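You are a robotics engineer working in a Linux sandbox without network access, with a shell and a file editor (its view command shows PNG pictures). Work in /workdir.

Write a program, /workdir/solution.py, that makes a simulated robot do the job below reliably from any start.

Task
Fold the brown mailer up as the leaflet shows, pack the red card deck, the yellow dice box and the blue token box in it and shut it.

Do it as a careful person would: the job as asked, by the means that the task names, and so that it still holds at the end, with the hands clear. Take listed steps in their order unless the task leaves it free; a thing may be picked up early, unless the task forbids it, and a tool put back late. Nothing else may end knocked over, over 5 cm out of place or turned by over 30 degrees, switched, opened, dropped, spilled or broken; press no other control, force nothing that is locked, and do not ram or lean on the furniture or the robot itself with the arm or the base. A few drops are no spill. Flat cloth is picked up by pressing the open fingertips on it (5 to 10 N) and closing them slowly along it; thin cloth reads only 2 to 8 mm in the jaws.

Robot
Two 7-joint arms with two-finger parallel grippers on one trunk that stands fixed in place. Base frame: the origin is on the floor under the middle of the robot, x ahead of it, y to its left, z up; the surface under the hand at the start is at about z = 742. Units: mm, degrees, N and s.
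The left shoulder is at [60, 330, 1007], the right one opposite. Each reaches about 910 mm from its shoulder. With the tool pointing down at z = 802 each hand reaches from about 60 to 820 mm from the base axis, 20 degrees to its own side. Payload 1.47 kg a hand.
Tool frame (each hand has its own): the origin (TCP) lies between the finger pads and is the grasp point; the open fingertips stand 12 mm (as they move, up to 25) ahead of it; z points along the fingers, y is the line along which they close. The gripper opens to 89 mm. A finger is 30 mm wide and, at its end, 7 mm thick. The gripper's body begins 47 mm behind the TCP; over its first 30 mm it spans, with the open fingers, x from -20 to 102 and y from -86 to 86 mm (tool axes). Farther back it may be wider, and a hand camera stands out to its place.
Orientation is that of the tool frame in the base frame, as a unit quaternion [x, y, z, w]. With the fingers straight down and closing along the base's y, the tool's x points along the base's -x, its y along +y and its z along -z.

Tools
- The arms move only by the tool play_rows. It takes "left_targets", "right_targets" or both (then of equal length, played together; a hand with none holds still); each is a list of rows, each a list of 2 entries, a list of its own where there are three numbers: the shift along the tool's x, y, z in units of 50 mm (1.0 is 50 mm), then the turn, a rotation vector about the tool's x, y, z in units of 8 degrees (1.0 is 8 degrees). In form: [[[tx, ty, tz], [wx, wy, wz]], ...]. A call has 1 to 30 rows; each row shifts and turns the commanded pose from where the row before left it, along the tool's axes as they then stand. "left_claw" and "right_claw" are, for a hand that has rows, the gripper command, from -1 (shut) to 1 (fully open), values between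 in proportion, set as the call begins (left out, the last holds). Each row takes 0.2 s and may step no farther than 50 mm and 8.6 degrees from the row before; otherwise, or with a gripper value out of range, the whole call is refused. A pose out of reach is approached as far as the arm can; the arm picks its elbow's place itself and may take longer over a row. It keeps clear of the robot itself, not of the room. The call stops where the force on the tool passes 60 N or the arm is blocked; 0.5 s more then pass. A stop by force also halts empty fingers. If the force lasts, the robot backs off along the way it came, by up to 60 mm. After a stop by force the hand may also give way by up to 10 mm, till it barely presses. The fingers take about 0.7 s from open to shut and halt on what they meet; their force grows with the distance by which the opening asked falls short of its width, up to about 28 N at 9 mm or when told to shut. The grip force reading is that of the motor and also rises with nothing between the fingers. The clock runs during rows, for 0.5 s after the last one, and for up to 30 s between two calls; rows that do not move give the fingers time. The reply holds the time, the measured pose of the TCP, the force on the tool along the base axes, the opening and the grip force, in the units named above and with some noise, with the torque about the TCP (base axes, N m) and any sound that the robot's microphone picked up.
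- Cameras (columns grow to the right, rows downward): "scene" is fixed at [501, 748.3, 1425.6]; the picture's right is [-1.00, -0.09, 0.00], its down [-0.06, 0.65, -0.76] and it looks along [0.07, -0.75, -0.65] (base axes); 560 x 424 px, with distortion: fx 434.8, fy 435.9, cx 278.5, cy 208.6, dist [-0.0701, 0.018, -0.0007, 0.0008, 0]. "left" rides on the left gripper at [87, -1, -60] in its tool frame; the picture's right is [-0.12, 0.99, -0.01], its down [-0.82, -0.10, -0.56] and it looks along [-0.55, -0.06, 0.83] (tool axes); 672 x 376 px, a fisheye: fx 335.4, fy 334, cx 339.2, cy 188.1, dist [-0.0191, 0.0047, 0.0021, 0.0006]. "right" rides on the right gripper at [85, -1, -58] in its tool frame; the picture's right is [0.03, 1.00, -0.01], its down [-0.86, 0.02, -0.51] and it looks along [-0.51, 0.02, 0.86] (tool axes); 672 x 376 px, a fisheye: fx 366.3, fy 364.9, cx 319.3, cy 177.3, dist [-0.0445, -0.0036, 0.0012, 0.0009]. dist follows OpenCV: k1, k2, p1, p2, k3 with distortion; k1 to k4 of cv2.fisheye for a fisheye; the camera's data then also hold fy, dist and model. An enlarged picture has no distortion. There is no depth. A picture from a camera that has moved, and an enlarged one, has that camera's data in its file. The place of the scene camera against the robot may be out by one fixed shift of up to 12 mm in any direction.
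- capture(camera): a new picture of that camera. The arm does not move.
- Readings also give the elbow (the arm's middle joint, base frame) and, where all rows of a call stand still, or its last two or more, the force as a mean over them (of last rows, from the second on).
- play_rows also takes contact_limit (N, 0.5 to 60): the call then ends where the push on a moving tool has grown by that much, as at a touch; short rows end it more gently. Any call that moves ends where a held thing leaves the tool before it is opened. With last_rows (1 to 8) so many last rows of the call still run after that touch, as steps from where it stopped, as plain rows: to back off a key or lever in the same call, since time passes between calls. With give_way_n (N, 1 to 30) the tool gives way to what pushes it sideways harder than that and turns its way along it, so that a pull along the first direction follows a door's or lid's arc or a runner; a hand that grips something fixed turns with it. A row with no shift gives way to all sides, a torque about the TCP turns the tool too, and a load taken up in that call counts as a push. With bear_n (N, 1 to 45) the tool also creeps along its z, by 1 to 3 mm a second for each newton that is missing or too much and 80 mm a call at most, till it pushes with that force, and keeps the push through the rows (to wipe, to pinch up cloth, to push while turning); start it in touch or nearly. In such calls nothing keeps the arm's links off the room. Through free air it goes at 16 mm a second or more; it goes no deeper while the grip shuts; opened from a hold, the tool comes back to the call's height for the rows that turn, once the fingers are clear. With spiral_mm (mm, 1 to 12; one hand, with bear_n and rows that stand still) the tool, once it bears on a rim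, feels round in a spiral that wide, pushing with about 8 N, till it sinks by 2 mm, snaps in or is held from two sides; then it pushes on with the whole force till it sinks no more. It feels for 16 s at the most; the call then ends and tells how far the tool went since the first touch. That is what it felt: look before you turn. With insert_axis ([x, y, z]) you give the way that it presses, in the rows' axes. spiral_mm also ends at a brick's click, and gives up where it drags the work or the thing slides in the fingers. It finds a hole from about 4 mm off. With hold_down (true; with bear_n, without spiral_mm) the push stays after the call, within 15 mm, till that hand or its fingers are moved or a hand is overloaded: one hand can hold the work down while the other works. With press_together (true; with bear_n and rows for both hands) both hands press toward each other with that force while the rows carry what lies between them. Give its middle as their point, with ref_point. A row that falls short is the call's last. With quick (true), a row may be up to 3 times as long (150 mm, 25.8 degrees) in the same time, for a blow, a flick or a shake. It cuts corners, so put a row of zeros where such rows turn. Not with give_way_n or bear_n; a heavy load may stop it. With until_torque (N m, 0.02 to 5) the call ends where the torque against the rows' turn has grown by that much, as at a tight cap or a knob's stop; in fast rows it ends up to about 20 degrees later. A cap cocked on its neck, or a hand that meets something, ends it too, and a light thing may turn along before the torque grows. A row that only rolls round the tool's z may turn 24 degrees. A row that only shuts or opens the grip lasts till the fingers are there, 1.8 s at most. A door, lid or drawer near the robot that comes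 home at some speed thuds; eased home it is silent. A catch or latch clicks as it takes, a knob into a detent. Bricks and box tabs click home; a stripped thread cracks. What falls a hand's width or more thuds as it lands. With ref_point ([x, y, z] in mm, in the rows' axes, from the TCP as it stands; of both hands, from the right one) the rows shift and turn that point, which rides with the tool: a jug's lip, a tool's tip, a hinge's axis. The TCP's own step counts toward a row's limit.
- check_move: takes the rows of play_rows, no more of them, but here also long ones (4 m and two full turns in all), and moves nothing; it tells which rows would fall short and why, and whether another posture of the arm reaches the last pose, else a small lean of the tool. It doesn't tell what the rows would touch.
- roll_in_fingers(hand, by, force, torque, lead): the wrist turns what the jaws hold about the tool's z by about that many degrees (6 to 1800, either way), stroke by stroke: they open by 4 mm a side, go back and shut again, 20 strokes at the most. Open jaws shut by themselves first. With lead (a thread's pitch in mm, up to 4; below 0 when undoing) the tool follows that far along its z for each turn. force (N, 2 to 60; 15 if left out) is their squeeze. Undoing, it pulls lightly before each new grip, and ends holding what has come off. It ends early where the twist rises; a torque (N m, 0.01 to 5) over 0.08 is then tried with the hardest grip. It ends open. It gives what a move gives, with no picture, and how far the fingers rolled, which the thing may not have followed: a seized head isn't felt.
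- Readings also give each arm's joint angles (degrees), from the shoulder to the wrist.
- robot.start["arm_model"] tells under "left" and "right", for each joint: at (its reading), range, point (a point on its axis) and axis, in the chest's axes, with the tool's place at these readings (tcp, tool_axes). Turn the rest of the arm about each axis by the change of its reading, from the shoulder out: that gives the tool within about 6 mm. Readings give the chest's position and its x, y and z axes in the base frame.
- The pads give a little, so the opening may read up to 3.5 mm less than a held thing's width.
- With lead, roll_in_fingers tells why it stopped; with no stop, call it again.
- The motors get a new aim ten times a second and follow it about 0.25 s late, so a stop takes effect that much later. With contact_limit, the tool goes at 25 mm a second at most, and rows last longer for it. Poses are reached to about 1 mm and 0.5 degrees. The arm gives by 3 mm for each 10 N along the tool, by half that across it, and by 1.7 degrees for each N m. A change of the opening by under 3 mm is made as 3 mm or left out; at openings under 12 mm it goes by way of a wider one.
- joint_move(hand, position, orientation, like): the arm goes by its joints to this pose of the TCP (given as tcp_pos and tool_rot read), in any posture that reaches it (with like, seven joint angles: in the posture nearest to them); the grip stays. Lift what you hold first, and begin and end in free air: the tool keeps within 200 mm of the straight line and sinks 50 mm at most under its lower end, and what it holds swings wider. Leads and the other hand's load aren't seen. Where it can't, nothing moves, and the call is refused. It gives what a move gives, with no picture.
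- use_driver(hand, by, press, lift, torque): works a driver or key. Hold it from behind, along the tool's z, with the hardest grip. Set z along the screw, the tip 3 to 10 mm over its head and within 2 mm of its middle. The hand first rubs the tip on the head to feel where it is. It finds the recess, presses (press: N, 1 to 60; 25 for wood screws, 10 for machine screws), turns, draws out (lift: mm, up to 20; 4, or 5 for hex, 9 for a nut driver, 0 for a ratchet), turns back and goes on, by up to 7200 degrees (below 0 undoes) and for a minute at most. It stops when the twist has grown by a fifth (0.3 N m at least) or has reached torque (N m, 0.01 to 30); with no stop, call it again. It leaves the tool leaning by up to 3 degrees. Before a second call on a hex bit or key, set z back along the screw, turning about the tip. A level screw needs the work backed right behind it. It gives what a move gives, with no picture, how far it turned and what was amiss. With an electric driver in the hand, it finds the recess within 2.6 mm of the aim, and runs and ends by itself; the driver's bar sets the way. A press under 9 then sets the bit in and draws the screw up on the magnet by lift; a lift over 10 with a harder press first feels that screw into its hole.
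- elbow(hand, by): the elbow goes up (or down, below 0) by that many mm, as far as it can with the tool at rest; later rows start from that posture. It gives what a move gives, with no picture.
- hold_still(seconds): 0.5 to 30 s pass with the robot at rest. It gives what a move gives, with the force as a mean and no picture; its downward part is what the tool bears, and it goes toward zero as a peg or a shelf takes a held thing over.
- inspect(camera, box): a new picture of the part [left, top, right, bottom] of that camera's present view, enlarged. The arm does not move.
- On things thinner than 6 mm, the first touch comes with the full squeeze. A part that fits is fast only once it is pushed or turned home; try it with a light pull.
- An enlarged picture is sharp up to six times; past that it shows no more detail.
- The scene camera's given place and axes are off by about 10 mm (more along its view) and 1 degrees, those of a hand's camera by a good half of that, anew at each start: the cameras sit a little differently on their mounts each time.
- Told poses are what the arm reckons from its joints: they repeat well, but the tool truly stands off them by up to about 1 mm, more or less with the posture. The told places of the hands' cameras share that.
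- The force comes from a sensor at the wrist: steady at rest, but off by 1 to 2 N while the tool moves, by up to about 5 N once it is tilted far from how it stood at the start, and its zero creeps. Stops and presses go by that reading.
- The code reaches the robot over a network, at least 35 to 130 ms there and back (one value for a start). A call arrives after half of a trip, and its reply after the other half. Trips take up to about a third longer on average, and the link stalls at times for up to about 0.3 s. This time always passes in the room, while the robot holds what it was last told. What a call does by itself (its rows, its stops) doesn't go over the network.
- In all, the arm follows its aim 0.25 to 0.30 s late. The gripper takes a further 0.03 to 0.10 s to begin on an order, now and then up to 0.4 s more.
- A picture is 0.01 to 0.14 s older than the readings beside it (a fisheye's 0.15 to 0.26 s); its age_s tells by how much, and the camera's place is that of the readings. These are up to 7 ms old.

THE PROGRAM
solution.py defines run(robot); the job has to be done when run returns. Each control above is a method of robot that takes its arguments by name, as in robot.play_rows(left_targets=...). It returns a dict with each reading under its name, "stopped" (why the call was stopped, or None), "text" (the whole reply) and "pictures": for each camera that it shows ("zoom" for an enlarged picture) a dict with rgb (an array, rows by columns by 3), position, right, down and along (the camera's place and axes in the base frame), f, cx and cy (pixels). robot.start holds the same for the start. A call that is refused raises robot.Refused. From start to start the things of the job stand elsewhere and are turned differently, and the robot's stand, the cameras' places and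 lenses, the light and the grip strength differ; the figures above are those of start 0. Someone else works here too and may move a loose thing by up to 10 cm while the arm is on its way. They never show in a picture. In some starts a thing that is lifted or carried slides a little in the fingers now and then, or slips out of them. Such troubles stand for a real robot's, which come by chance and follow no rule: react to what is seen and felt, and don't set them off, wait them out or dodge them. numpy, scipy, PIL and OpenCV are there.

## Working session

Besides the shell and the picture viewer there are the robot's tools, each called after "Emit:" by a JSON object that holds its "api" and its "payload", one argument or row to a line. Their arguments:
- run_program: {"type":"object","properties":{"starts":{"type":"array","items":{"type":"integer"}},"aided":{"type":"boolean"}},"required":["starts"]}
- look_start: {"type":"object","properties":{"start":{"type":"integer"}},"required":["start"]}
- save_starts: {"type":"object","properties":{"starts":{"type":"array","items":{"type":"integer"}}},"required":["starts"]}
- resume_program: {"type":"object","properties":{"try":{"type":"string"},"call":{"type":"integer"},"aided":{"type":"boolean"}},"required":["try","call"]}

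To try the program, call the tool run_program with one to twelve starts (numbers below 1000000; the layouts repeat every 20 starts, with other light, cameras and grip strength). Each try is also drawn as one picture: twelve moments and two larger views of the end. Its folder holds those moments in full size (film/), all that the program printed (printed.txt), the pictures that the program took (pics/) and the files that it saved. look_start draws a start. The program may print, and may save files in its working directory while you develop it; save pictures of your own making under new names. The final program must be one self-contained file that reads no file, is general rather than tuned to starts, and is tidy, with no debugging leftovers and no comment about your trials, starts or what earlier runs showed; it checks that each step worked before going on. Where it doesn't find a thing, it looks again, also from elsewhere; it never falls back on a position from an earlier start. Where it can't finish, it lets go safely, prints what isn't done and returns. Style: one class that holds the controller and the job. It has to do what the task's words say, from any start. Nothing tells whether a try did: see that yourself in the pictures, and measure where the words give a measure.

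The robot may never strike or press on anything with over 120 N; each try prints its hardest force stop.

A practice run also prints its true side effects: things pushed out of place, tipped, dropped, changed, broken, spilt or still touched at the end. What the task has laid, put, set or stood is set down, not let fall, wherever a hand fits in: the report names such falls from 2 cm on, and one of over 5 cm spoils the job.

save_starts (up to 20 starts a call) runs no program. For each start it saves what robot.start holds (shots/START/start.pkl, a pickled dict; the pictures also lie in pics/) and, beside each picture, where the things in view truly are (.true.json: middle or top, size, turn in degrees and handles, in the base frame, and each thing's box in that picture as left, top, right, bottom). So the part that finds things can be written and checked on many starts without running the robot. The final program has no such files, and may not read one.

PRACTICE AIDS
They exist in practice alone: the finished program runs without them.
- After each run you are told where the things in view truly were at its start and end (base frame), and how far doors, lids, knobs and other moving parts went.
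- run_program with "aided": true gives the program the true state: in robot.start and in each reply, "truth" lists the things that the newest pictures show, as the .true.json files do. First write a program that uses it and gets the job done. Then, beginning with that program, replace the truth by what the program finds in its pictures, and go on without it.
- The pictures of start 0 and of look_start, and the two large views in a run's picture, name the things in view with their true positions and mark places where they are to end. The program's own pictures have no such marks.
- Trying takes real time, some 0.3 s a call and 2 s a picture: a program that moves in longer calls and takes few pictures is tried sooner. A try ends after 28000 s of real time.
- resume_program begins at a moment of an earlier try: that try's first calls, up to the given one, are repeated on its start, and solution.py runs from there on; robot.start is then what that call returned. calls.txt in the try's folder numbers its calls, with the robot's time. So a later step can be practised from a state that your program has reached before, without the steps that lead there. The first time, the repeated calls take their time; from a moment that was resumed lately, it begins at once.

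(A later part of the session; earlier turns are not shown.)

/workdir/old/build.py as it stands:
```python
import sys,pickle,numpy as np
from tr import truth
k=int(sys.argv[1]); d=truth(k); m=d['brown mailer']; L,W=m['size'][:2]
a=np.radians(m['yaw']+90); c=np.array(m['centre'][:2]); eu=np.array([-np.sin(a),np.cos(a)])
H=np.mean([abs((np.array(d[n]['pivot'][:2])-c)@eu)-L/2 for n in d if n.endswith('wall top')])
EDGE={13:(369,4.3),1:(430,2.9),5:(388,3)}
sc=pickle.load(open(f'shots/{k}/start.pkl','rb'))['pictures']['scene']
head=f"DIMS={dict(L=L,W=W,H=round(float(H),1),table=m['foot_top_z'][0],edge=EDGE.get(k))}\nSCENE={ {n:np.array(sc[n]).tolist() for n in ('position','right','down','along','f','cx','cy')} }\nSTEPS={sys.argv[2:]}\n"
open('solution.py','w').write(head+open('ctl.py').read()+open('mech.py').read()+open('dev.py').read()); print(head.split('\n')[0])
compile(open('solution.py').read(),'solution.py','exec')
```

```bash
cd /workdir && sed -n 460,850p job.py; cat tail.py dev.py
```

```text
        self.move({hand: [(V(-20, hand * (self.L / 2 + 45), z), R) for z in (50, 145)]})

    def ears(self, hand):
        names = {end: f'{NAME[hand]} {END[end]} ear' for end in (1, -1)}
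        for _ in range(3):
            self.bring(-hand, self.ear_place(hand))
            for end, name in names.items():
                if self.angle(name) < 76:
                    self.ear(hand, end)
            self.rest(hand)
            self.look(*names.values())
            if min(map(self.angle, names.values())) >= 76:
                return
        raise RuntimeError(f'the {NAME[hand]} ears do not stay folded')

    def side_arc(self, hand, a):
        """The fingers under the side wall's free edge, with the wall at this angle."""
        roll = np.interp(a, [35, 80], [50, 0])
        R = lean(hand, -cos(roll) * X - hand * sin(roll) * Y, out=np.interp(a, [35, 85], [45, 0]))
        up = np.interp(a, [30, 45], [20, 0])
        r = 2 * self.H - 14 + up
        p = V(-5, hand * (self.L / 2 + r * cos(a) + 1.5 * sin(a)), 1.5 + r * sin(a) - 1.5 * cos(a))
        return p + up * R[:, 2] + hand * (7 * cos(roll) + 12 * sin(roll)) * np.cross(X, R[:, 2]), R

    def raise_side(self, hand):
        """Lift the mailer to get a finger under the side wall, and break its crease."""
        p, R = self.side_arc(hand, 14)
        held = self.pose(-hand)
        self.travel(hand, (p + V(0, hand * 20, 110), R), [(p + hand * 30 * Y, R), self.side_arc(hand, 85)])
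        self.move({hand: [(p + V(0, hand * 30, 60), R), (p + hand * 30 * Y, R)], -hand: self.shifted(-hand, 55 * Z)},
                  {hand: 0}, step=25)
        self.move({hand: (p, R)})
        self.go({-hand: held}, step=5, contact_limit=12)
        self.rep('down', hand, -hand)
        self.go({hand: [self.side_arc(hand, a) for a in span(18, 85, 6)]}, still=2)
        self.rep('85', hand)
        self.go({hand: [self.side_arc(hand, a) for a in span(85, 38, 8)]})
        self.state[f'{NAME[hand]} outer wall'] = 44
        self.move({hand: [self.shifted(hand, V(0, hand * 30, 25)), self.shifted(hand, V(0, hand * 25, 90))]})

    def wing_grip(self, hand):
        """The pose for pinching the lid's spread wing from the side."""
        R = turn(Y, -self.lid()) @ turn(Z, hand * self.angle(f'{NAME[hand]} lid wing'))
        hinge = V(self.W / 2 + self.H * cos(self.angle('back wall')), hand * (self.L / 2 - 11.5), self.H + 1.5)
        return hinge + R @ V(0, hand * 28, 0.55 * self.W), R @ lean(hand, -hand * Y, out=68)

    def square(self, hand):
        """By the wing, set the back wall upright, so that its ear sits low, and the wing out of the side wall's way."""
        wing = f'{NAME[hand]} lid wing'
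        p, R = self.wing_grip(hand)
        self.approach(hand, [(p + V(-10, hand * 85, 70), R), (p + V(0, hand * 55, 15), R), (p, R)], 60, swivel=20)
        self.state.update({'back wall': 92, 'lid': -4, wing: -5})
        p, R = self.wing_grip(hand)
        self.go({hand: (p, R)}, {hand: 16}, step=10, still=2)
        self.go({hand: (p, R)}, {hand: 0}, still=5)
        self.rep('squared', hand)
        self.grip(hand, 24)
        self.state.update({'back wall': 90, 'lid': -1, wing: -1})
        self.move({hand: [(p + V(0, hand * 50, 15), R), (p + V(0, hand * 65, 40), R), (p + V(-30, hand * 75, 90), R)]})
        self.rep('left', hand)

    def roll_arc(self, hand, b, opening, fallen=0.0):
        """The open fingers astride the side wall, the inner one having turned the inner wall by this angle."""
        r, top = self.H - np.interp(b, [0, 90, 130, 155], [13, 17, 17, 14]), min(0.85 * b, 99)
        inboard = 6.7 * sin(top) + r * sin(b) - 1.5 * cos(b)
        z = self.H + 6.7 * cos(top) + r * cos(b) + 1.5 * sin(b) - setback(opening)
        R = turn(X, -hand * fallen)
        return V(-5, hand * self.L / 2, 1.5) + R @ V(0, hand * (opening / 2 - inboard), z), R @ aim(-Z, -X)

    def straddle(self, hand):
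        """Stand the side wall up and get the fingers astride it, with the inner wall turned over the ears."""
        outer, top, inner = (self.angle(f'{NAME[hand]} {part}') for part in SIDE)
        wide = self.H - 1
        last = self.roll_arc(hand, 155, 30)
        if top + inner > 45:  # it has been rolled before and has sprung open
            arc = [self.roll_arc(hand, 108, wide, fallen) for fallen in span(90 - outer, 0, 8)]
            p, R = arc[0]
            self.approach(hand, [(p + V(0, hand * 40, 130), R), (p - 40 * R[:, 2], R)], wide, [arc[0], last], 45)
        else:
            p, R = self.side_arc(hand, 24)
            self.approach(hand, [(p + V(0, hand * 15, 120), R), (p + V(0, hand * 30, 50), R), (p + hand * 30 * Y, R)], 0,
                          [self.side_arc(hand, 85), last])
            self.go({hand: [self.side_arc(hand, a) for a in span(24, 85, 7)]})
            self.move({hand: self.roll_arc(hand, -25, wide)}, {hand: wide})
            arc = [self.roll_arc(hand, b, wide) for b in span(-10, 108, 9)]
        self.go({hand: arc})
        self.rep('astride', hand)

    def pinch_home(self, hand):
        """Turn the inner wall down and pinch it against the outer one. True if the jaws close on the three layers."""
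        for b in (118, 130, 142, 154):
            opening = (self.H - 16) * sin(b) + 13
            self.go({hand: self.roll_arc(hand, b, opening)}, {hand: opening}, still=1)
        self.rep('b154', hand)
        for opening, outward in ((22, -8), (0, -3), (0, 6), (0, 11), (0, 15)):  # a pull outward helps the tabs along
            self.go({hand: (V(-5, hand * (self.L / 2 + outward), self.H - 47), aim(-Z, -X))}, {hand: opening}, step=8, still=3)
            self.rep(f'o{opening} {outward}', hand)
            if not 10.5 < self.read(hand, 'opening') < 34:
                break
        self.go({hand: (V(-5, hand * (self.L / 2 - 3), self.H - 47), aim(-Z, -X))}, step=8, still=2)
        return self.read(hand, 'opening') < 10.5

    def roll(self, hand):
        """Roll the inner wall over the ears and press its tabs into their slots. True if they click."""
        self.straddle(hand)
        self.heard = ''
        for _ in range(3):
            if self.pinch_home(hand):  # the pads draw the tabs down into the mouths of the slots
                self.go({hand: self.shifted(hand, -12 * Z)}, step=3, still=2, contact_limit=28)
                self.rep('drawn', hand)
                break
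        self.grip(hand, 30)
        self.move({hand: self.shifted(hand, 70 * Z)})
        self.rep('off', hand)
        self.grip(hand, 0)
        self.move({hand: (V(-2, hand * (self.L / 2 - 6), self.H + 8), aim(-Z, -X))})
        for newtons in (15, 26):
            if self.heard.count('click') < 2 and self.tip(hand)[2] > self.H - 3:
                self.bear(hand, newtons)
                self.wait(2)
                self.rep('seated', hand)
        self.state.update({f'{NAME[hand]} {part}': 90 for part in SIDE})
        self.move({hand: self.shifted(hand, V(-30, hand * 10, 70))})
        return 'click' in self.heard

    def side_wall(self, hand):
        parts = [f'{NAME[hand]} {part}' for part in SIDE]
        for _ in range(4):
            self.bring(-hand, self.side_place(hand))
            in_the_way = self.angle('back wall') > 85  # the wing is, as the side wall comes up
            if in_the_way:
                self.square(hand)
            if self.angle(parts[0]) < 25:
                self.raise_side(hand)
            if not in_the_way:
                self.square(hand)
            self.look(parts[0], 'back wall')
            if self.holds(-hand) and self.angle(parts[0]) >= 25 and self.angle('back wall') > 80:
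                clicked = self.roll(hand)
                self.rest(hand)
                self.look(*parts, other=dict(zip(parts, (51, 55, 50))))
                if clicked and self.angle(parts[0]) > 80:
                    self.locked += [*parts, 'front wall', 'back wall', f'{NAME[hand]} front ear', f'{NAME[hand]} back ear']
                    self.state.update(dict.fromkeys(self.locked[1:], 90))
                    return
        raise RuntimeError(f'the {NAME[hand]} side wall does not lock')

    # ---- packing

    def pack(self, name):
        """Lay one thing on the stack in the middle of the mailer."""
        for _ in range(6):
            self.make_room()
            if not self.stands_at(self.pack_place()):
                self.set_down()
            elif name not in self.packed:
                hand = LEFT if self.state[name, 'y'] > 0 else RIGHT
                if self.take(hand, name):
                    self.lay_in(hand, name)
                self.move({hand: (self.above(hand, self.tip(hand)), self.pose(hand)[1])}, {hand: 0})
                self.rest(hand)
            if name in self.packed:
                return
        raise RuntimeError(f'the {name} could not be packed')

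    def take(self, hand, name):
        """Grip a thing by its long sides. True if it is in the fingers."""
        def grasp(camera):
            p, along = self.item(name)
            return p + (5 - setback(self.state[name, 'W'])) * Z, aim(-Z, along * np.sign(along @ camera)) @ turn(Y, -pitch)

        def route(p, R):
            cost, carry = self.carry_path(hand, p, R)
            poses = [(self.above(hand, p), R), (p + 85 * Z, R), (p, R), *carry]
            return self.plan(hand, poses)[0] - cost, poses

        away = self.from_shoulder(hand, self.item(name)[0])
        pitch = np.interp(np.linalg.norm(away), [640, 690], [6, 0])  # keeps the wrist off the upright lid
        for _ in range(2):
            way = max((route(*grasp(sign * self.item(name)[1])) for sign in (1, -1)), key=lambda option: option[0])[1]
            self.approach(hand, way[:2], 89, way[2:])
            if not self.still_there(hand, name):
                return False
            p, R = grasp(way[0][1][:, 0])
            if R[:, 0] @ way[0][1][:, 0] > cos(20):
                break
            self.move({hand: way[0]})
        width = self.state[name, 'W']
        self.move({hand: [(p + 80 * Z, R), (p + 25 * Z, R)]}, {hand: width + 24})
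        if self.go({hand: (p, R)}, step=6, contact_limit=6):
            self.go({hand: (p, R)}, {hand: width - 8}, still=3)
            self.rep('grasp', hand)
            if self.grips(hand, name):
                return True
            self.grip(hand, width + 20)
        self.move({hand: self.shifted(hand, 50 * Z)})
        return False

    def crowding(self, poses):
        """How much the gripper, in these poses, crowds the upright lid or strays out to where other things stand."""
        balls = gripper_balls(75)
        points = np.array([p + (balls[:, :3] - TIP) @ R.T for p, R in poses])
        x, y = points[..., 0] - self.W / 2, np.abs(points[..., 1]) - self.L / 2 - self.H + 20
        astray = np.linalg.norm((points @ self.axes.T + self.origin - self.home)[..., :2], axis=2) + balls[:, 3]
        return max(25 - (np.hypot(x, y.clip(0)) - balls[:, 3]).min(), 0) + max(astray.max() - 430, 0) / 4

    def carry_path(self, hand, p, R):
        """From a grasp low over the table round the lid's wing and over the side wall: (its cost, its poses)."""
        def poses(points):
            return [(V(x, hand * (self.L / 2 + y), z), turn(Z, -hand * spin * f) @ R) for x, y, z, f in points]

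        low, high, out = p[2] + 28, p[2] + self.H + 10, hand * p[1] - self.L / 2
        spin = np.degrees(np.arctan2(-hand * R[1, 0], -R[0, 0]))
        spin = (spin + 110) % 360 - 110  # the camera swings to the front, mostly by way of the inner side
        found = []
        for wide in range(100, 221, 20):
            for x, y, early in ((p[0], max(wide, out), 0), (min(p[0], self.W / 2 + 50), wide, 0.6), (min(p[0], self.W / 2 + 110), wide, 0.85)):
                way = V((p[0], out, low, 0), (x, y, low, early), (-25, wide, low, max(early, 0.6)), (-25, 90, low, 0.85),
                        (-25, 45, high, 0.92), (-20, -self.L / 2, high, 1), (0, -self.L / 2, high, 1))
                found.append((self.crowding(poses(np.vstack(np.linspace(way[:3], way[1:4], 9)))) + wide / 20, poses(way)))
        return min(found, key=lambda option: option[0])

    def grips(self, hand, name):
        return -6 < self.read(hand, 'opening') - self.state[name, 'W'] < 5

    def lower(self, hand, name, z):
        """Let the thing, gripped at height z, down onto the stack, against the back wall. True if it got there."""
        tcp, R = self.read(hand, 'tcp_pos'), self.pose(hand)[1]
        self.state.update(zip([(name, n) for n in (*PLACE, 'floor')], (*tcp[:2], self.state['turn'], self.tip(hand)[2] - z)))
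        share = self.fit([self.capture(NAME[hand])], {(name, 'x'): 8, (name, 'y'): 2, (name, 'floor'): 2}, (30, 20, 10, 5), name)
        self.rep_items(name, share)
        slid = np.clip(self.item(name)[0][0] - self.tip(hand)[0], -15, 15) if share > 0.1 else 0.0
        z += 3 + sum(self.state[n, 'H'] for n in self.packed)
        x = self.W / 2 - max(1 + self.state[name, 'L'] / 2, 47)
        entered = self.go({hand: [(V(-slid, 0, h), R) for h in (self.tip(hand)[2], z + 9)]}, step=5, contact_limit=5)
        if not entered and self.tip(hand)[2] > z + 16:
            self.rep('caught', hand)
            return False
        self.go({hand: (V(x - slid, 0, self.tip(hand)[2] + 1), R)}, step=5)
        self.go({hand: (V(x - slid, 0, z - 12), R)}, step=4, contact_limit=5)
        self.rep('set', hand)
        return self.grips(hand, name)

    def lay_in(self, hand, name):
        """Carry the gripped thing into the mailer; if it cannot be set down there, it goes back to where it lay."""
        p, R = self.pose(hand)
        path, before = self.carry_path(hand, p, R)[1], self.state
        self.carrying = True
        over = self.go({hand: path}, still=2)
        for _ in range(3):
            if not over or not self.grips(hand, name) or self.moved():
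                break
            if self.lower(hand, name, p[2]):
                self.packed.append(name)
                break
            over = self.go({hand: path[-1]}, step=15, still=2)
        if name not in self.packed and self.grips(hand, name):
            self.state = before
            if over:
                self.go({hand: path[::-1]})
            self.go({hand: self.shifted(hand, (p[2] - 2 - self.tip(hand)[2]) * Z)}, step=5, contact_limit=5)
        self.carrying = False
        self.grip(hand, self.state[name, 'W'] + 8)
        self.move({hand: self.shifted(hand, (self.H + 15) * Z)})

    # ---- the lid

    def lid(self):
        """How far the lid leans forward from upright."""
        return self.angle('back wall') + self.angle('lid') - 90

    def wing_arc(self, hand, b, opening):
        """The open fingers astride the upright lid's edge, the near one having turned the wing by this angle."""
        r, R = 41, turn(Y, -self.lid())
        hinge = V(self.W / 2 + self.H * cos(self.angle('back wall')), 0, self.H + 1.5)
        x = -r * sin(b) + 1.5 * cos(b) + opening / 2
        y = self.L / 2 - 11.5 + r * cos(b) + 1.5 * sin(b) - setback(opening) + 2
        return hinge + R @ V(x, hand * y, 0.47 * self.W), R @ lean(hand, -hand * Y, out=68)

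    def wing(self, hand):
        name = f'{NAME[hand]} lid wing'
        for _ in range(3):
            if self.angle(name) > 80:
                return
            self.bring(-hand, self.side_place(hand))
            p, R = self.wing_arc(hand, -35, 54)
            self.approach(hand, [(p + V(-10, hand * 65, 70), R), (p + hand * 45 * Y, R), (p, R)], 54,
                          [self.wing_arc(hand, 162, 16)], 20)
            self.go({hand: [self.wing_arc(hand, b, 54) for b in span(-20, 115, 10)]}, still=2)
            self.rep('b115', hand)
            for b, opening in ((132, 36), (148, 26), (162, 16)):
                self.go({hand: self.wing_arc(hand, b, opening)}, {hand: opening}, still=1)
            self.wait(5)
            self.rep('b162', hand)
            p, R = self.wing_arc(hand, 80, 54)
            self.go({hand: [self.wing_arc(hand, b, 54) for b in (135, 120, 100)] + [(p, R)]}, {hand: 54})
            self.state[name] = 94
            self.move({hand: (p + hand * 50 * Y, R)})
            self.move({hand: (p + V(0, hand * 80, 70), R)}, {hand: 0})
            self.rest(hand)
            self.look(name)
        raise RuntimeError(f'the {name} does not stay folded')

    def steady(self, hand):
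        """Bear on the top of the side wall, clear of the wing."""
        R = lean(hand, X, out=52)
        p = V(-5, hand * (self.L / 2 - 6), self.H + 9)
        self.approach(hand, [(p + V(-20, hand * 70, 90), R), (p + V(-10, hand * 40, 30), R), (p + 5 * Z, R)], 0)
        self.bear(hand, 38)
        self.rep('steady', hand)
        if self.moved():
            raise RuntimeError('the mailer is not where it was to be held')

    def flap_pose(self, lid, flap):
        """The left hand holding the tuck flap by its side edge, at these angles of lid and flap."""
        along = turn(Y, -lid - flap) @ Z
        p = V(self.W / 2, self.L / 2 - 31, self.H + 1.5) + (self.W - 4.5) * turn(Y, -lid) @ Z + 22 * along
        return p, aim(-Y, -along)

    def crease_flap(self):
        p, R = self.flap_pose(self.lid(), self.angle('tuck flap'))
        self.approach(LEFT, [(p + V(0, 90, 40), R), (p + 60 * Y, R), (p, R)], 60, [self.flap_pose(40, 82)], 50)
        self.go({LEFT: (p, R)}, {LEFT: 0}, still=3)
        self.rep('pinched', LEFT)
        self.move({LEFT: [self.flap_pose(*angles) for angles in ((5, 20), (10, 40), (15, 55), (20, 70), (30, 78), (40, 82))]})
        self.wait(4)
        self.rep('creased', LEFT, RIGHT)
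        self.go({LEFT: [self.flap_pose(*angles) for angles in ((34, 70), (28, 58), (22, 47))]}, still=1)
        self.grip(LEFT, 20)
        self.state.update({'lid': 112 - self.angle('back wall'), 'tuck flap': 47})
        self.move({LEFT: self.shifted(LEFT, 45 * Y)})
        self.rep('out', LEFT)

    def roof_pose(self, lid, flap):
        """The left hand's open fingers astride the flap's crease: one pushes the flap, the other follows the lid."""
        up, along = turn(Y, -lid) @ Z, turn(Y, -lid - flap) @ Z
        ridge = V(self.W / 2, self.L / 2 - 45, self.H + 1.5) + (self.W - 4.5) * up
        front = ridge + 38 * along + 1.5 * np.cross(Y, along)
        gap = (ridge - front) @ np.cross(Y, up) + 3.5
        across = (gap * np.cross(Y, up) - np.sqrt(STRIDE ** 2 - gap ** 2) * up) / STRIDE
        R = aim(-Y, np.cross(across, Y))
        return front + across * STRIDE / 2 + 15 * R[:, 0], R

    def shut_arc(self, a):
        """The left hand's rear finger on the lid, which stands at this angle."""
        up = turn(Y, -a) @ Z
        rear = V(self.W / 2, self.L / 2 - 45, self.H + 1.5) + (self.W - 48) * up + 1.5 * np.cross(Y, up)
        return rear + V(-STRIDE / 2, 0, 15), aim(-Y, Z)

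    def tuck(self):
        """Bend the flap under, lead it in behind the front wall and press the lid home. True if it stays there."""
        apex = 2 * np.degrees(np.arcsin((self.H - 6) / 2 / (self.W - 4.5)))
        entry = V(90 - apex, 90 + apex / 2)  # lid and flap as the flap's edge just passes the front wall
        start = V(self.lid(), self.angle('tuck flap') + 5)
        if start[0] > entry[0] and start[1] > 85:  # the flap is behind the wall already
            path = [self.shut_arc(a) for a in span(min(start[0], 80), 87, 3)]
        else:
            led = entry + V((-20, -4), (-14, 7), (-8, 15), (-3, 15), (2, 13), (8, 8))
            path = [self.roof_pose(*angles) for angles in [*span(start, led[0], 10), *led[1:]]]
            path += [self.shut_arc(a) for a in span(entry[0] + 13, 87, 3)]
        p, R = path[0]
        self.approach(LEFT, [(p + 35 * R[:, 0] + 70 * Y, R), (p + 35 * R[:, 0], R)], STRIDE, path[::4], 50)
        self.move({LEFT: path}, step=6)
        self.rep('87', LEFT, RIGHT)
        for newtons in (16, 26, 36):
            self.bear(LEFT, newtons)
            self.wait(4)
            self.rep('pressed', LEFT, RIGHT)
            self.move({LEFT: self.shifted(LEFT, 20 * Z)})
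            flush = self.go({LEFT: self.shut_arc(86.5)}, step=3, contact_limit=2.5)
            self.rep(f'flush {flush}', LEFT)
            if flush:
                break
        self.state.update({'lid': 88, 'tuck flap': 90, 'left lid wing': 90, 'right lid wing': 90})
        self.move({LEFT: self.shifted(LEFT, 110 * Z), RIGHT: self.shifted(RIGHT, V(0, -30, 90))}, step=20)
        self.grip(LEFT, 0)
        self.rest(LEFT, RIGHT)
        self.look('lid', 'tuck flap', other={'lid': 48, 'tuck flap': 62})
        return flush and self.lid() > 76  # the outline does not show the last degrees

    def shut(self):
        if self.lid() < 15:
            self.set_down()
        for _ in range(3):
            self.steady(RIGHT)
            if self.lid() < 35 and self.angle('tuck flap') < 30:
                self.crease_flap()
            if self.tuck():
                return
        raise RuntimeError('the lid does not stay shut')

    # ---- the whole job

    def steps(self):
        """The steps in the leaflet's order, each with what is still to do from it on."""
        yield 'finding the mailer', self.survey
        yield 'raising the front wall', lambda: self.long_wall('front wall', self.front_wall, 85)
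        yield 'raising the back wall', lambda: self.long_wall('back wall', self.back_wall, 79)
        first, second = self.sides()
        for hand in (second, first):
            yield f'folding the {NAME[hand]} ears', lambda: self.ears(hand)
        for hand in (first, second):
            yield f'rolling the {NAME[hand]} side wall', lambda: self.side_wall(hand)
        yield 'setting the mailer down', self.set_down
        for name in ITEMS:
            yield f'packing the {name}', lambda: self.pack(name)
        for hand in (RIGHT, LEFT):
            yield f'folding the {NAME[hand]} wing', lambda: self.wing(hand)
        yield 'shutting the lid', self.shut

    def back_off(self):
        """Let go of the mailer and lift the hands clear of it."""
        self.holder, self.carrying = None, False
        self.sync(LEFT, RIGHT)
        for hand in NAME:
            if self.tip(hand)[2] < 280:
                self.grip(hand, self.read(hand, 'opening') + 20)
                self.go({hand: self.shifted(hand, -70 * self.pose(hand)[1][:, 2])}, step=10, contact_limit=15)
                p, R = self.pose(hand)
                self.go({hand: (V(*p[:2], 280), R)}, {hand: 0}, step=20)

    def attempt(self, step):
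        """Do a step; where it goes wrong, let go, look afresh and take it up again."""
        for tries_left in (3, 2, 1, 0):
            try:
                return step()
            except (RuntimeError, self.robot.Refused):
                self.rep_trouble()
                self.back_off()
                if not tries_left or self.edge is None:
                    raise
                self.rest(LEFT, RIGHT)
                self.look()

    def run(self):
        for what, step in self.steps():
            try:
                self.attempt(step)
            except (RuntimeError, self.robot.Refused) as trouble:
                print(f'Not done: {what} and all that follows it, because {trouble}.')
                return
        print('Done: the mailer is folded, packed and shut.')


def run(robot):
    Job(robot).run()

import pickle,time
np.set_printoptions(precision=1,suppress=True,linewidth=200)
SH=lambda n:''.join(w[0] for w in n.split()).upper()
class Spy:
    def __init__(s,robot):
        s.robot=robot; s.Refused=robot.Refused; s.truth={}; s.fresh={}; s.n=0; s.start=robot.start; s.note(s.start); s.f=open('log.txt','w')
        if 'arm_model' not in s.start: s.start=dict(s.hold_still(seconds=0.5),arm_model=None)
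    def log(s,*a): print(*a,file=s.f,flush=True)
    def note(s,r,add=False):
        t={t['name'].replace('brown mailer ',''):t for t in r.get('truth',[])}; s.fresh={**s.fresh,**t} if add else t; s.truth.update(t)
    def __getattr__(s,name):
        def f(**kw):
            r=getattr(s.robot,name)(**kw); s.n+=1; s.note(r,name in('capture','inspect'))
            if name in('play_rows','joint_move','hold_still'):
                extra=[l[:100] for l in r['text'].split('\n') if not l.startswith(('left_','right_','time','chest','left joints','right joints','stops so'))]
                if extra: s.log('   #',s.n,extra)
            return r
        return f
class Dev(Job):
    def ang(s):
        F=s.robot.fresh; m=F.get('brown mailer')
        return ' '.join(f"{SH(n)}={t['now']:.0f}" for n,t in sorted(F.items()) if 'now' in t and abs(t['now'])>1.5 and (abs(t['now']-90)>1.5 or n in('lid','tuck flap')))+(f" M={s.axes.T@(V(*m['centre'])-s.origin)} {m['yaw']+90-s.state['turn']:.0f} t{m['tilt']}" if m else '')
    def rep(s,tag,*hands):
        s.robot.log(f"[{s.robot.n} {s.now['time']:.0f}s]",tag,*[f"{NAME[h][0]}:{s.tip(h)} f{s.force(h)} o{s.read(h,'opening'):.0f}" for h in hands],s.ang())
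    def rep_look(s,views,share):
        F=s.robot.fresh; m=F.get('brown mailer')
        s.robot.log(f"[{s.robot.n} {s.now['time']:.0f}s] LOOK {share:.2f} {s.place()}",f"err{s.place()-V(*m['centre'][:2],m['yaw']+90)}" if m else '',*[f"{SH(n)}={s.angle(n):.0f}"+(f"({F[n]['now']:.0f})" if n in F and abs(F[n]['now']-s.angle(n))>2.5 else '') for n in list(blank(1,1,1))[1:] if min(abs(s.angle(n)),abs(s.angle(n)-90))>2.5 or n in F and abs(F[n]['now']-s.angle(n))>2.5])
        pickle.dump(dict(s.saved(),now={k:v for k,v in s.now.items() if k!='pictures'},truth=F),open(f'look{s.robot.n:03d}.pkl','wb'))
    def rep_items(s,name=None,share=0):
        o=[]
        for n in [name] if name else [n for n in ITEMS if n not in s.packed]:
            e=V(*[s.state.get((n,i),0) for i in('x','y','turn','L','W')]); t=s.robot.fresh.get(n)
            if t: e-=V(*t['centre'][:2],t['yaw'],*t['size'][:2]); e[2]=(e[2]+90)%180-90
            o.append(f"{n[:3]}{' err' if t else ''}{e}")
        s.robot.log(f'[{s.robot.n}] items {share:.2f}',*o)
    def rep_trouble(s):
        import traceback; s.robot.log(traceback.format_exc(-3)[-400:]); s.rep('RETRY',LEFT,RIGHT); s.robot.log(s.read(1,'joint angles'),s.read(-1,'joint angles'))
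    def saved(s):
        d={k:v for k,v in s.__dict__.items() if k not in('robot','now','aimed','scene')}
        d['scene']={k:v for k,v in s.scene.items() if np.size(v)<20}; return d
def run(robot):
    s=Dev(Spy(robot)); t0=time.process_time()
    if SAVED:
        s.__dict__.update(pickle.loads(SAVED)); s.scene['free']=np.zeros((424,560))
    for i,(what,step) in enumerate(s.steps()):
        if not FIRST<=i<=LAST: continue
        s.robot.log('==',i,what,'after call',s.robot.n)
        if i: pickle.dump(s.saved(),open(f'step{i}.pkl','wb'))
        try: s.attempt(step)
        except (RuntimeError,robot.Refused) as e:
            print('TROUBLE',i,what,e); s.rep(f'TROUBLE {e}',LEFT,RIGHT); s.robot.log(s.read(1,'joint angles'),s.read(-1,'joint angles')); s.pictures(LEFT,RIGHT); break
        if i==0: s.robot.log('dims',V(s.L,s.W,s.H,s.table),V(*s.edge))
    print('cpu',round(time.process_time()-t0))
```

```bash
cd /workdir && cat build.py xb.py lg ed.py; ./lg 066_start33 1 2 | head -40
```

```text
"""build.py [first last [run dir with stepN.pkl [lookNNN [state overrides]]]] | final"""
import sys,re,glob
def source(): return ''.join(open(f'/workdir/{f}.py').read() for f in('head','ctl','see','job','tail'))
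if __name__=='__main__':
    a=sys.argv[1:]; s=source()
    if a==['final']: s=re.sub(r'(?m)^ *self\.rep(_\w+)?\(.*\n','',s)
    else:
        first,last=map(int,a[:2]) if a else (0,99)
        saved=None
        if first:
            import pickle
            d=pickle.load(open(f'runs/{a[2]}/'+(a[3] if len(a)>3 else f'step{first}')+'.pkl','rb')); d.pop('now',0); d.pop('truth',0)
            if len(a)>4: d['state'].update(eval(a[4]))
            saved=pickle.dumps(d)
        s+=f"FIRST,LAST,SAVED={first},{last},{saved!r}\n"+open('dev.py').read()
    compile(s,'solution.py','exec'); open('solution.py','w').write(s); print('built',len(s.split('\n')))
"""xb.py rundir pkl expfile : resume experiment"""
import sys,pickle,build
d=pickle.load(open(f'runs/{sys.argv[1]}/{sys.argv[2]}.pkl','rb')); d.pop('now',0); d.pop('truth',0)
s=build.source()+f"FIRST,LAST,SAVED=0,0,{pickle.dumps(d)!r}\n"+open('dev.py').read()+open(sys.argv[3]).read()+'''
def run(robot):
    s=Dev(Spy(robot)); s.__dict__.update(pickle.loads(SAVED)); s.scene['free']=np.zeros((424,560))
    try: exp(s)
    except (RuntimeError,robot.Refused) as e: print('TROUBLE',e); s.rep(f'TROUBLE {e}',LEFT,RIGHT)
'''
compile(s,'s','exec'); open('solution.py','w').write(s); print('built')
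#!/bin/sh
# lg run from to : compact log
sed -n "/== $2 /,/== $3 /p" runs/$1/log.txt | sed 's/  */ /g; s/\[ /[/g' | grep -v "left the tool\|^ [~^]\|File \"" 
"""ed.sub(file, name, text): replace method(s) by name; text may hold several methods"""
import re
def put(text,f='mech.py'):
    s=open(f).read()
    for m in re.split(r'(?m)^(?=    def )',text.strip('\n')+'\n'):
        if not m.strip(): continue
        n=re.match(r'    def (\w+)',m)[1]; m=m.rstrip('\n')+'\n\n'
        k=re.search(r'(?ms)^    def '+n+r'\(.*?(?=^    def |^    # ----|\Z)',s)
        s=s[:k.start()]+m+s[k.end():] if k else s+m
    open(f,'w').write(s)
def rep(a,b,f='mech.py'):
    s=open(f).read(); assert a in s,a; open(f,'w').write(s.replace(a,b))
== 1 raising the front wall after call 33
[37 54s] LOOK 0.99 [457.6 4.1 12.2] err[0.6 -0.9 0.2]
[38] items 0.00 red err[1.6 0.7 -0. -2.1 -2.4] yel err[0.1 -0.7 -0.1 -1.1 -2.4] blu err[2.5 -0.5 1.9 -0.7 -1.3]
[38 54s] slide red card deck to [535. -355. 733.5] M=[-0.4 1. 1.5] -0 t0
[42] items 1.00 red err[0.8 -0.2 -0.1 -1.7 -1.1]
[44 64s] on item r:[5.3 -329.7 16.2] f[-4. -0.7 9.7] o0 M=[-0.4 1. 1.5] -0 t0
[45 66s] slid r:[2.1 -366.9 16.4] f[0.3 -0.1 9.6] o0 M=[-0.4 1. 1.5] -0 t0
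[51 71s] LOOK 0.99 [457.5 4.2 12.2] err[0.5 -0.8 0.2]
[52] items 0.00 red err[0.7 0.8 0.6 -2. -2.2] yel err[0. -0.7 -0.2 -1.1 -2.3] blu err[0.8 -0.6 2.1 -3.7 -1. ]
[52 71s] slide red card deck to [535. -355. 733.5] M=[-0.3 0.9 1.5] -0 t0
[56] items 1.00 red err[0.1 -0.2 0.6 -1.5 -1.2]
[58 80s] on item r:[5.4 -337. 16.3] f[-3.7 -0.1 9.6] o0 M=[-0.3 0.9 1.5] -0 t0
[59 82s] slid r:[0.9 -364.1 16.4] f[-2.4 5.2 10.3] o0 M=[-0.3 0.9 1.5] -0 t0
[65 87s] LOOK 0.99 [457.5 4.2 12.2] err[0.5 -0.8 0.2]
[66] items 0.00 red err[0.7 0.7 0.6 -2. -2.2] yel err[0. -0.7 -0.1 -1.1 -2.4] blu err[1.8 0. 1.9 -1.3 -0.8]
[66 87s] slide red card deck to [535. -355. 733.5] M=[-0.4 0.9 1.5] -0 t0
[70] items 1.00 red err[-0.2 -0.2 0.5 -1.5 -1.2]
[72 97s] on item r:[4.8 -337.4 16.3] f[-3.9 -0.3 9.5] o0 M=[-0.4 0.9 1.5] -0 t0
[73 98s] slid r:[0.2 -366.1 16.2] f[-1.4 2.9 10.1] o0 M=[-0.4 0.9 1.5] -0 t0
[79 104s] LOOK 0.99 [457.5 4.3 12.3] err[0.5 -0.7 0.3]
[80] items 0.00 red err[0.7 0.7 0.6 -2. -2.2] yel err[0. -0.7 -0.2 -1.1 -2.3] blu err[1.8 -0.6 1.9 -1.9 -1.2]
[80 104s] slide red card deck to [535. -355. 733.5] M=[-0.4 0.8 1.5] -0 t0
[84] items 1.00 red err[0. -0.1 0.6 -1.6 -1.2]
[86 113s] on item r:[4.2 -339. 16.2] f[-3.9 0.3 9.7] o0 M=[-0.4 0.8 1.5] -0 t0
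[87 115s] slid r:[1.2 -363.6 16.8] f[-1.2 5.8 10.1] o0 M=[-0.4 0.8 1.5] -0 t0
[93 120s] LOOK 0.99 [457.6 4.2 12.2] err[0.6 -0.8 0.2]
[94] items 0.00 red err[1.6 0.5 0.5 -2.1 -2.2] yel err[0. -0.7 -0.1 -1.2 -2.3] blu err[2.1 -0.4 2.1 -1.2 -1.2]
[94 120s] slide red card deck to [535. -355. 733.5] M=[-0.4 0.9 1.5] -0 t0
[98] items 1.00 red err[0.8 -0. 0.6 -1.6 -1.3]
[100 130s] on item r:[4.7 -339.3 16.2] f[-4.8 -0.7 9.8] o0 M=[-0.4 0.9 1.5] -0 t0
[101 132s] slid r:[1.6 -362.2 16.3] f[-2. 6.1 11.9] o0 M=[-0.4 0.9 1.5] -0 t0
[107 137s] LOOK 0.99 [457.6 4.1 12.2] err[0.6 -0.9 0.2]
[108] items 0.00 red err[1.5 0.4 0.5 -2.1 -2.3] yel err[0.1 -0.7 -0.1 -1.2 -2.3] blu err[0.8 -0.9 2.6 -3.3 -1.2]
[108 137s] slide red card deck to [535. -355. 733.5] M=[-0.4 1. 1.5] -0 t0
[112] items 1.00 red err[0.7 -0.3 0.5 -1.6 -1.2]
[114 146s] on item r:[4.1 -339. 16.3] f[-4. -0. 9.8] o0 M=[-0.4 1. 1.5] -0 t0
[115 148s] slid r:[1.5 -368.5 16.6] f[-0.3 0. 9.7] o0 M=[-0.4 1. 1.5] -0 t0
[121 153s] LOOK 1.00 [457.5 4.4 12.2] err[0.5 -0.6 0.2]
[122] items 0.00 red err[1. 0.3 0.3 -2.1 -2.1] yel err[0. -0.7 -0.2 -1.1 -2.4] blu err[1.6 -0.7 1.6 -2.1 -1.2]
[122 153s] slide red card deck to [535. -355. 733.5] M=[-0.3 0.7 1.5] -0 t0
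```

```bash
cd /workdir; ls runs/066_start33 | head -30; ls runs/066_start33/pics | sed -n 20,45p; cat runs/066_start33/printed.txt | head; ls runs/066_start33/film
```

```text
calls.txt
film
film.png
log.txt
look033.pkl
look037.pkl
look051.pkl
look065.pkl
look079.pkl
look093.pkl
look107.pkl
look121.pkl
look137.pkl
look146.pkl
look153.pkl
look167.pkl
look171.pkl
look185.pkl
look199.pkl
look213.pkl
look227.pkl
look241.pkl
look255.pkl
look270.pkl
look278.pkl
look290.pkl
look300.pkl
look314.pkl
look319.pkl
look327.pkl
018_zoom.png
023_right.json
023_right.png
024_zoom.json
024_zoom.png
028_right.json
028_right.png
029_zoom.json
029_zoom.png
038_left.json
038_left.png
039_zoom.json
039_zoom.png
043_left.json
043_left.png
044_right.json
044_right.png
045_zoom.json
045_zoom.png
046_scene.json
046_scene.png
051_right.json
051_right.png
060_left.json
060_left.png
061_right.json
cpu 39
00_0s.png
01_50s.png
02_93s.png
03_136s.png
04_208s.png
05_281s.png
06_368s.png
07_455s.png
08_567s.png
09_700s.png
10_824s.png
11_982s.png
```

```bash
cd /workdir && ls runs/066_start33/pics/*.png | sed -n 16,40p; python3 -c "
from PIL import Image
a=Image.open('runs/066_start33/film/02_93s.png'); print(a.size)
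b=Image.open('runs/066_start33/pics/051_right.png')
import glob
f=[x for x in sorted(glob.glob('runs/066_start33/pics/*right.png'))][10]; print(f)
c=Image.open(f)
W=Image.new('RGB',(a.width+672,max(a.height,752)));W.paste(a,(0,0));W.paste(b,(a.width,0));W.paste(c,(a.width,376));W.save('m.png')"
```

```text
runs/066_start33/pics/039_zoom.png
runs/066_start33/pics/043_left.png
runs/066_start33/pics/044_right.png
runs/066_start33/pics/045_zoom.png
runs/066_start33/pics/046_scene.png
runs/066_start33/pics/051_right.png
runs/066_start33/pics/060_left.png
runs/066_start33/pics/061_right.png
runs/066_start33/pics/062_zoom.png
runs/066_start33/pics/063_scene.png
runs/066_start33/pics/068_right.png
runs/066_start33/pics/077_left.png
runs/066_start33/pics/078_right.png
runs/066_start33/pics/079_zoom.png
runs/066_start33/pics/080_scene.png
runs/066_start33/pics/085_right.png
runs/066_start33/pics/093_left.png
runs/066_start33/pics/095_right.png
runs/066_start33/pics/096_zoom.png
runs/066_start33/pics/097_scene.png
runs/066_start33/pics/101_right.png
runs/066_start33/pics/110_left.png
runs/066_start33/pics/111_right.png
runs/066_start33/pics/112_zoom.png
runs/066_start33/pics/113_scene.png
(640, 400)
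runs/066_start33/pics/095_right.png
```

View /workdir/m.png

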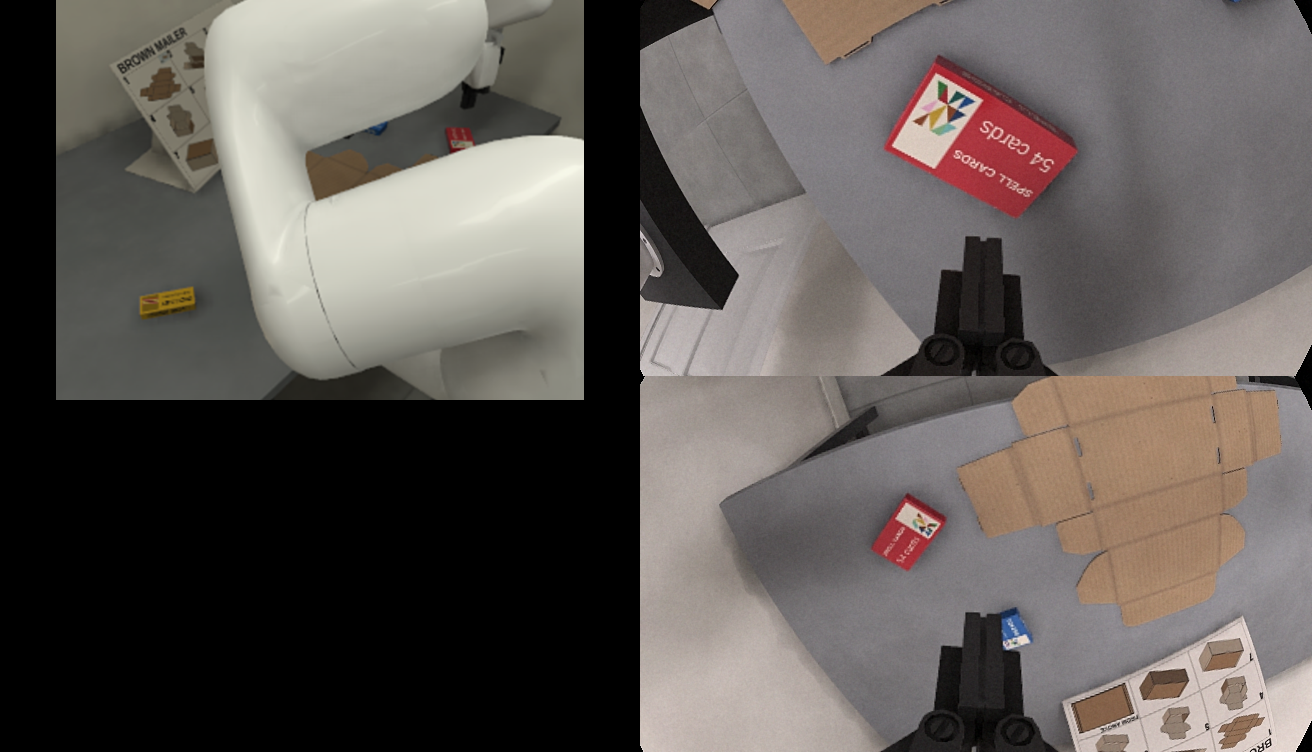

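```bash
cd /workdir; for d in runs/06[146]_*; do echo -n "$d: "; grep -o "slide [a-z]* .* to \[[^]]*\]" $d/log.txt | sed 's/  */ /g; s/slide //; s/ [a-z]* [a-z]* to//; s/ 7[0-9.]* *\]/]/' | uniq -c | tr -s ' ' | tr '\n' ';'; echo; done
```

```text
runs/061_start14: 
runs/061_start16:  1 yellow [ 620. -470.]; 1 red [690. 140.];
runs/061_start19:  3 yellow [730. 75.]; 1 red [ 515. -565.]; 2 yellow [525. 185.];
runs/061_start20:  1 red [620. 350.]; 1 blue [ 730. -275.]; 1 blue [ 715. -235.];
runs/061_start21: 
runs/061_start23:  2 blue [680. 195.]; 1 yellow [ 545. -555.]; 1 red [ 680. -465.];
runs/061_start24:  1 red [ 535. -245.];
runs/061_start25: 
runs/061_start26:  1 yellow [720. 80.]; 1 red [ 515. -565.]; 1 blue [ 355. -540.]; 1 yellow [520. 190.];
runs/061_start27:  1 yellow [625. 440.]; 1 blue [ 750. -145.]; 1 blue [ 700. -100.];
runs/064_start22:  1 blue [695. 375.];
runs/064_start28:  1 red [710. 250.];
runs/064_start29:  1 yellow [ 515. -410.];
runs/064_start30: 
runs/064_start31:  1 yellow [ 760. -285.]; 1 yellow [ 725. -250.];
runs/064_start32: 
runs/064_start33: 
runs/064_start35:  1 blue [700. 190.]; 1 red [ 665. -455.]; 1 yellow [ 370. -470.];
runs/064_start37:  1 blue [ 705. -165.]; 1 yellow [780. -55.]; 1 red [700. 490.]; 1 yellow [ 570. -125.]; 1 yellow [ 575. -150.];
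runs/064_start38:  1 yellow [ 555. -260.];
runs/064_start39:  1 yellow [730. 75.]; 1 red [ 515. -565.]; 1 yellow [525. 185.];
runs/066_start29:  1 yellow [ 515. -410.];
runs/066_start32: 
runs/066_start33:  14 red [ 535. -355.];
runs/066_start34: 
runs/066_start36:  1 yellow [ 620. -475.]; 1 red [690. 140.];
runs/066_start40:  1 red [620. 345.]; 1 blue [ 730. -275.];
runs/066_start41: 
runs/066_start43: 
runs/066_start44:  1 red [ 540. -245.];
runs/066_start45: 
runs/066_start46:  1 yellow [725. 80.]; 1 red [ 515. -560.]; 1 red [ 485. -565.]; 1 blue [ 630. -530.]; 1 yellow [525. 190.];
runs/066_start47:  1 yellow [625. 440.]; 1 blue [ 750. -145.]; 1 blue [ 700. -100.];
```

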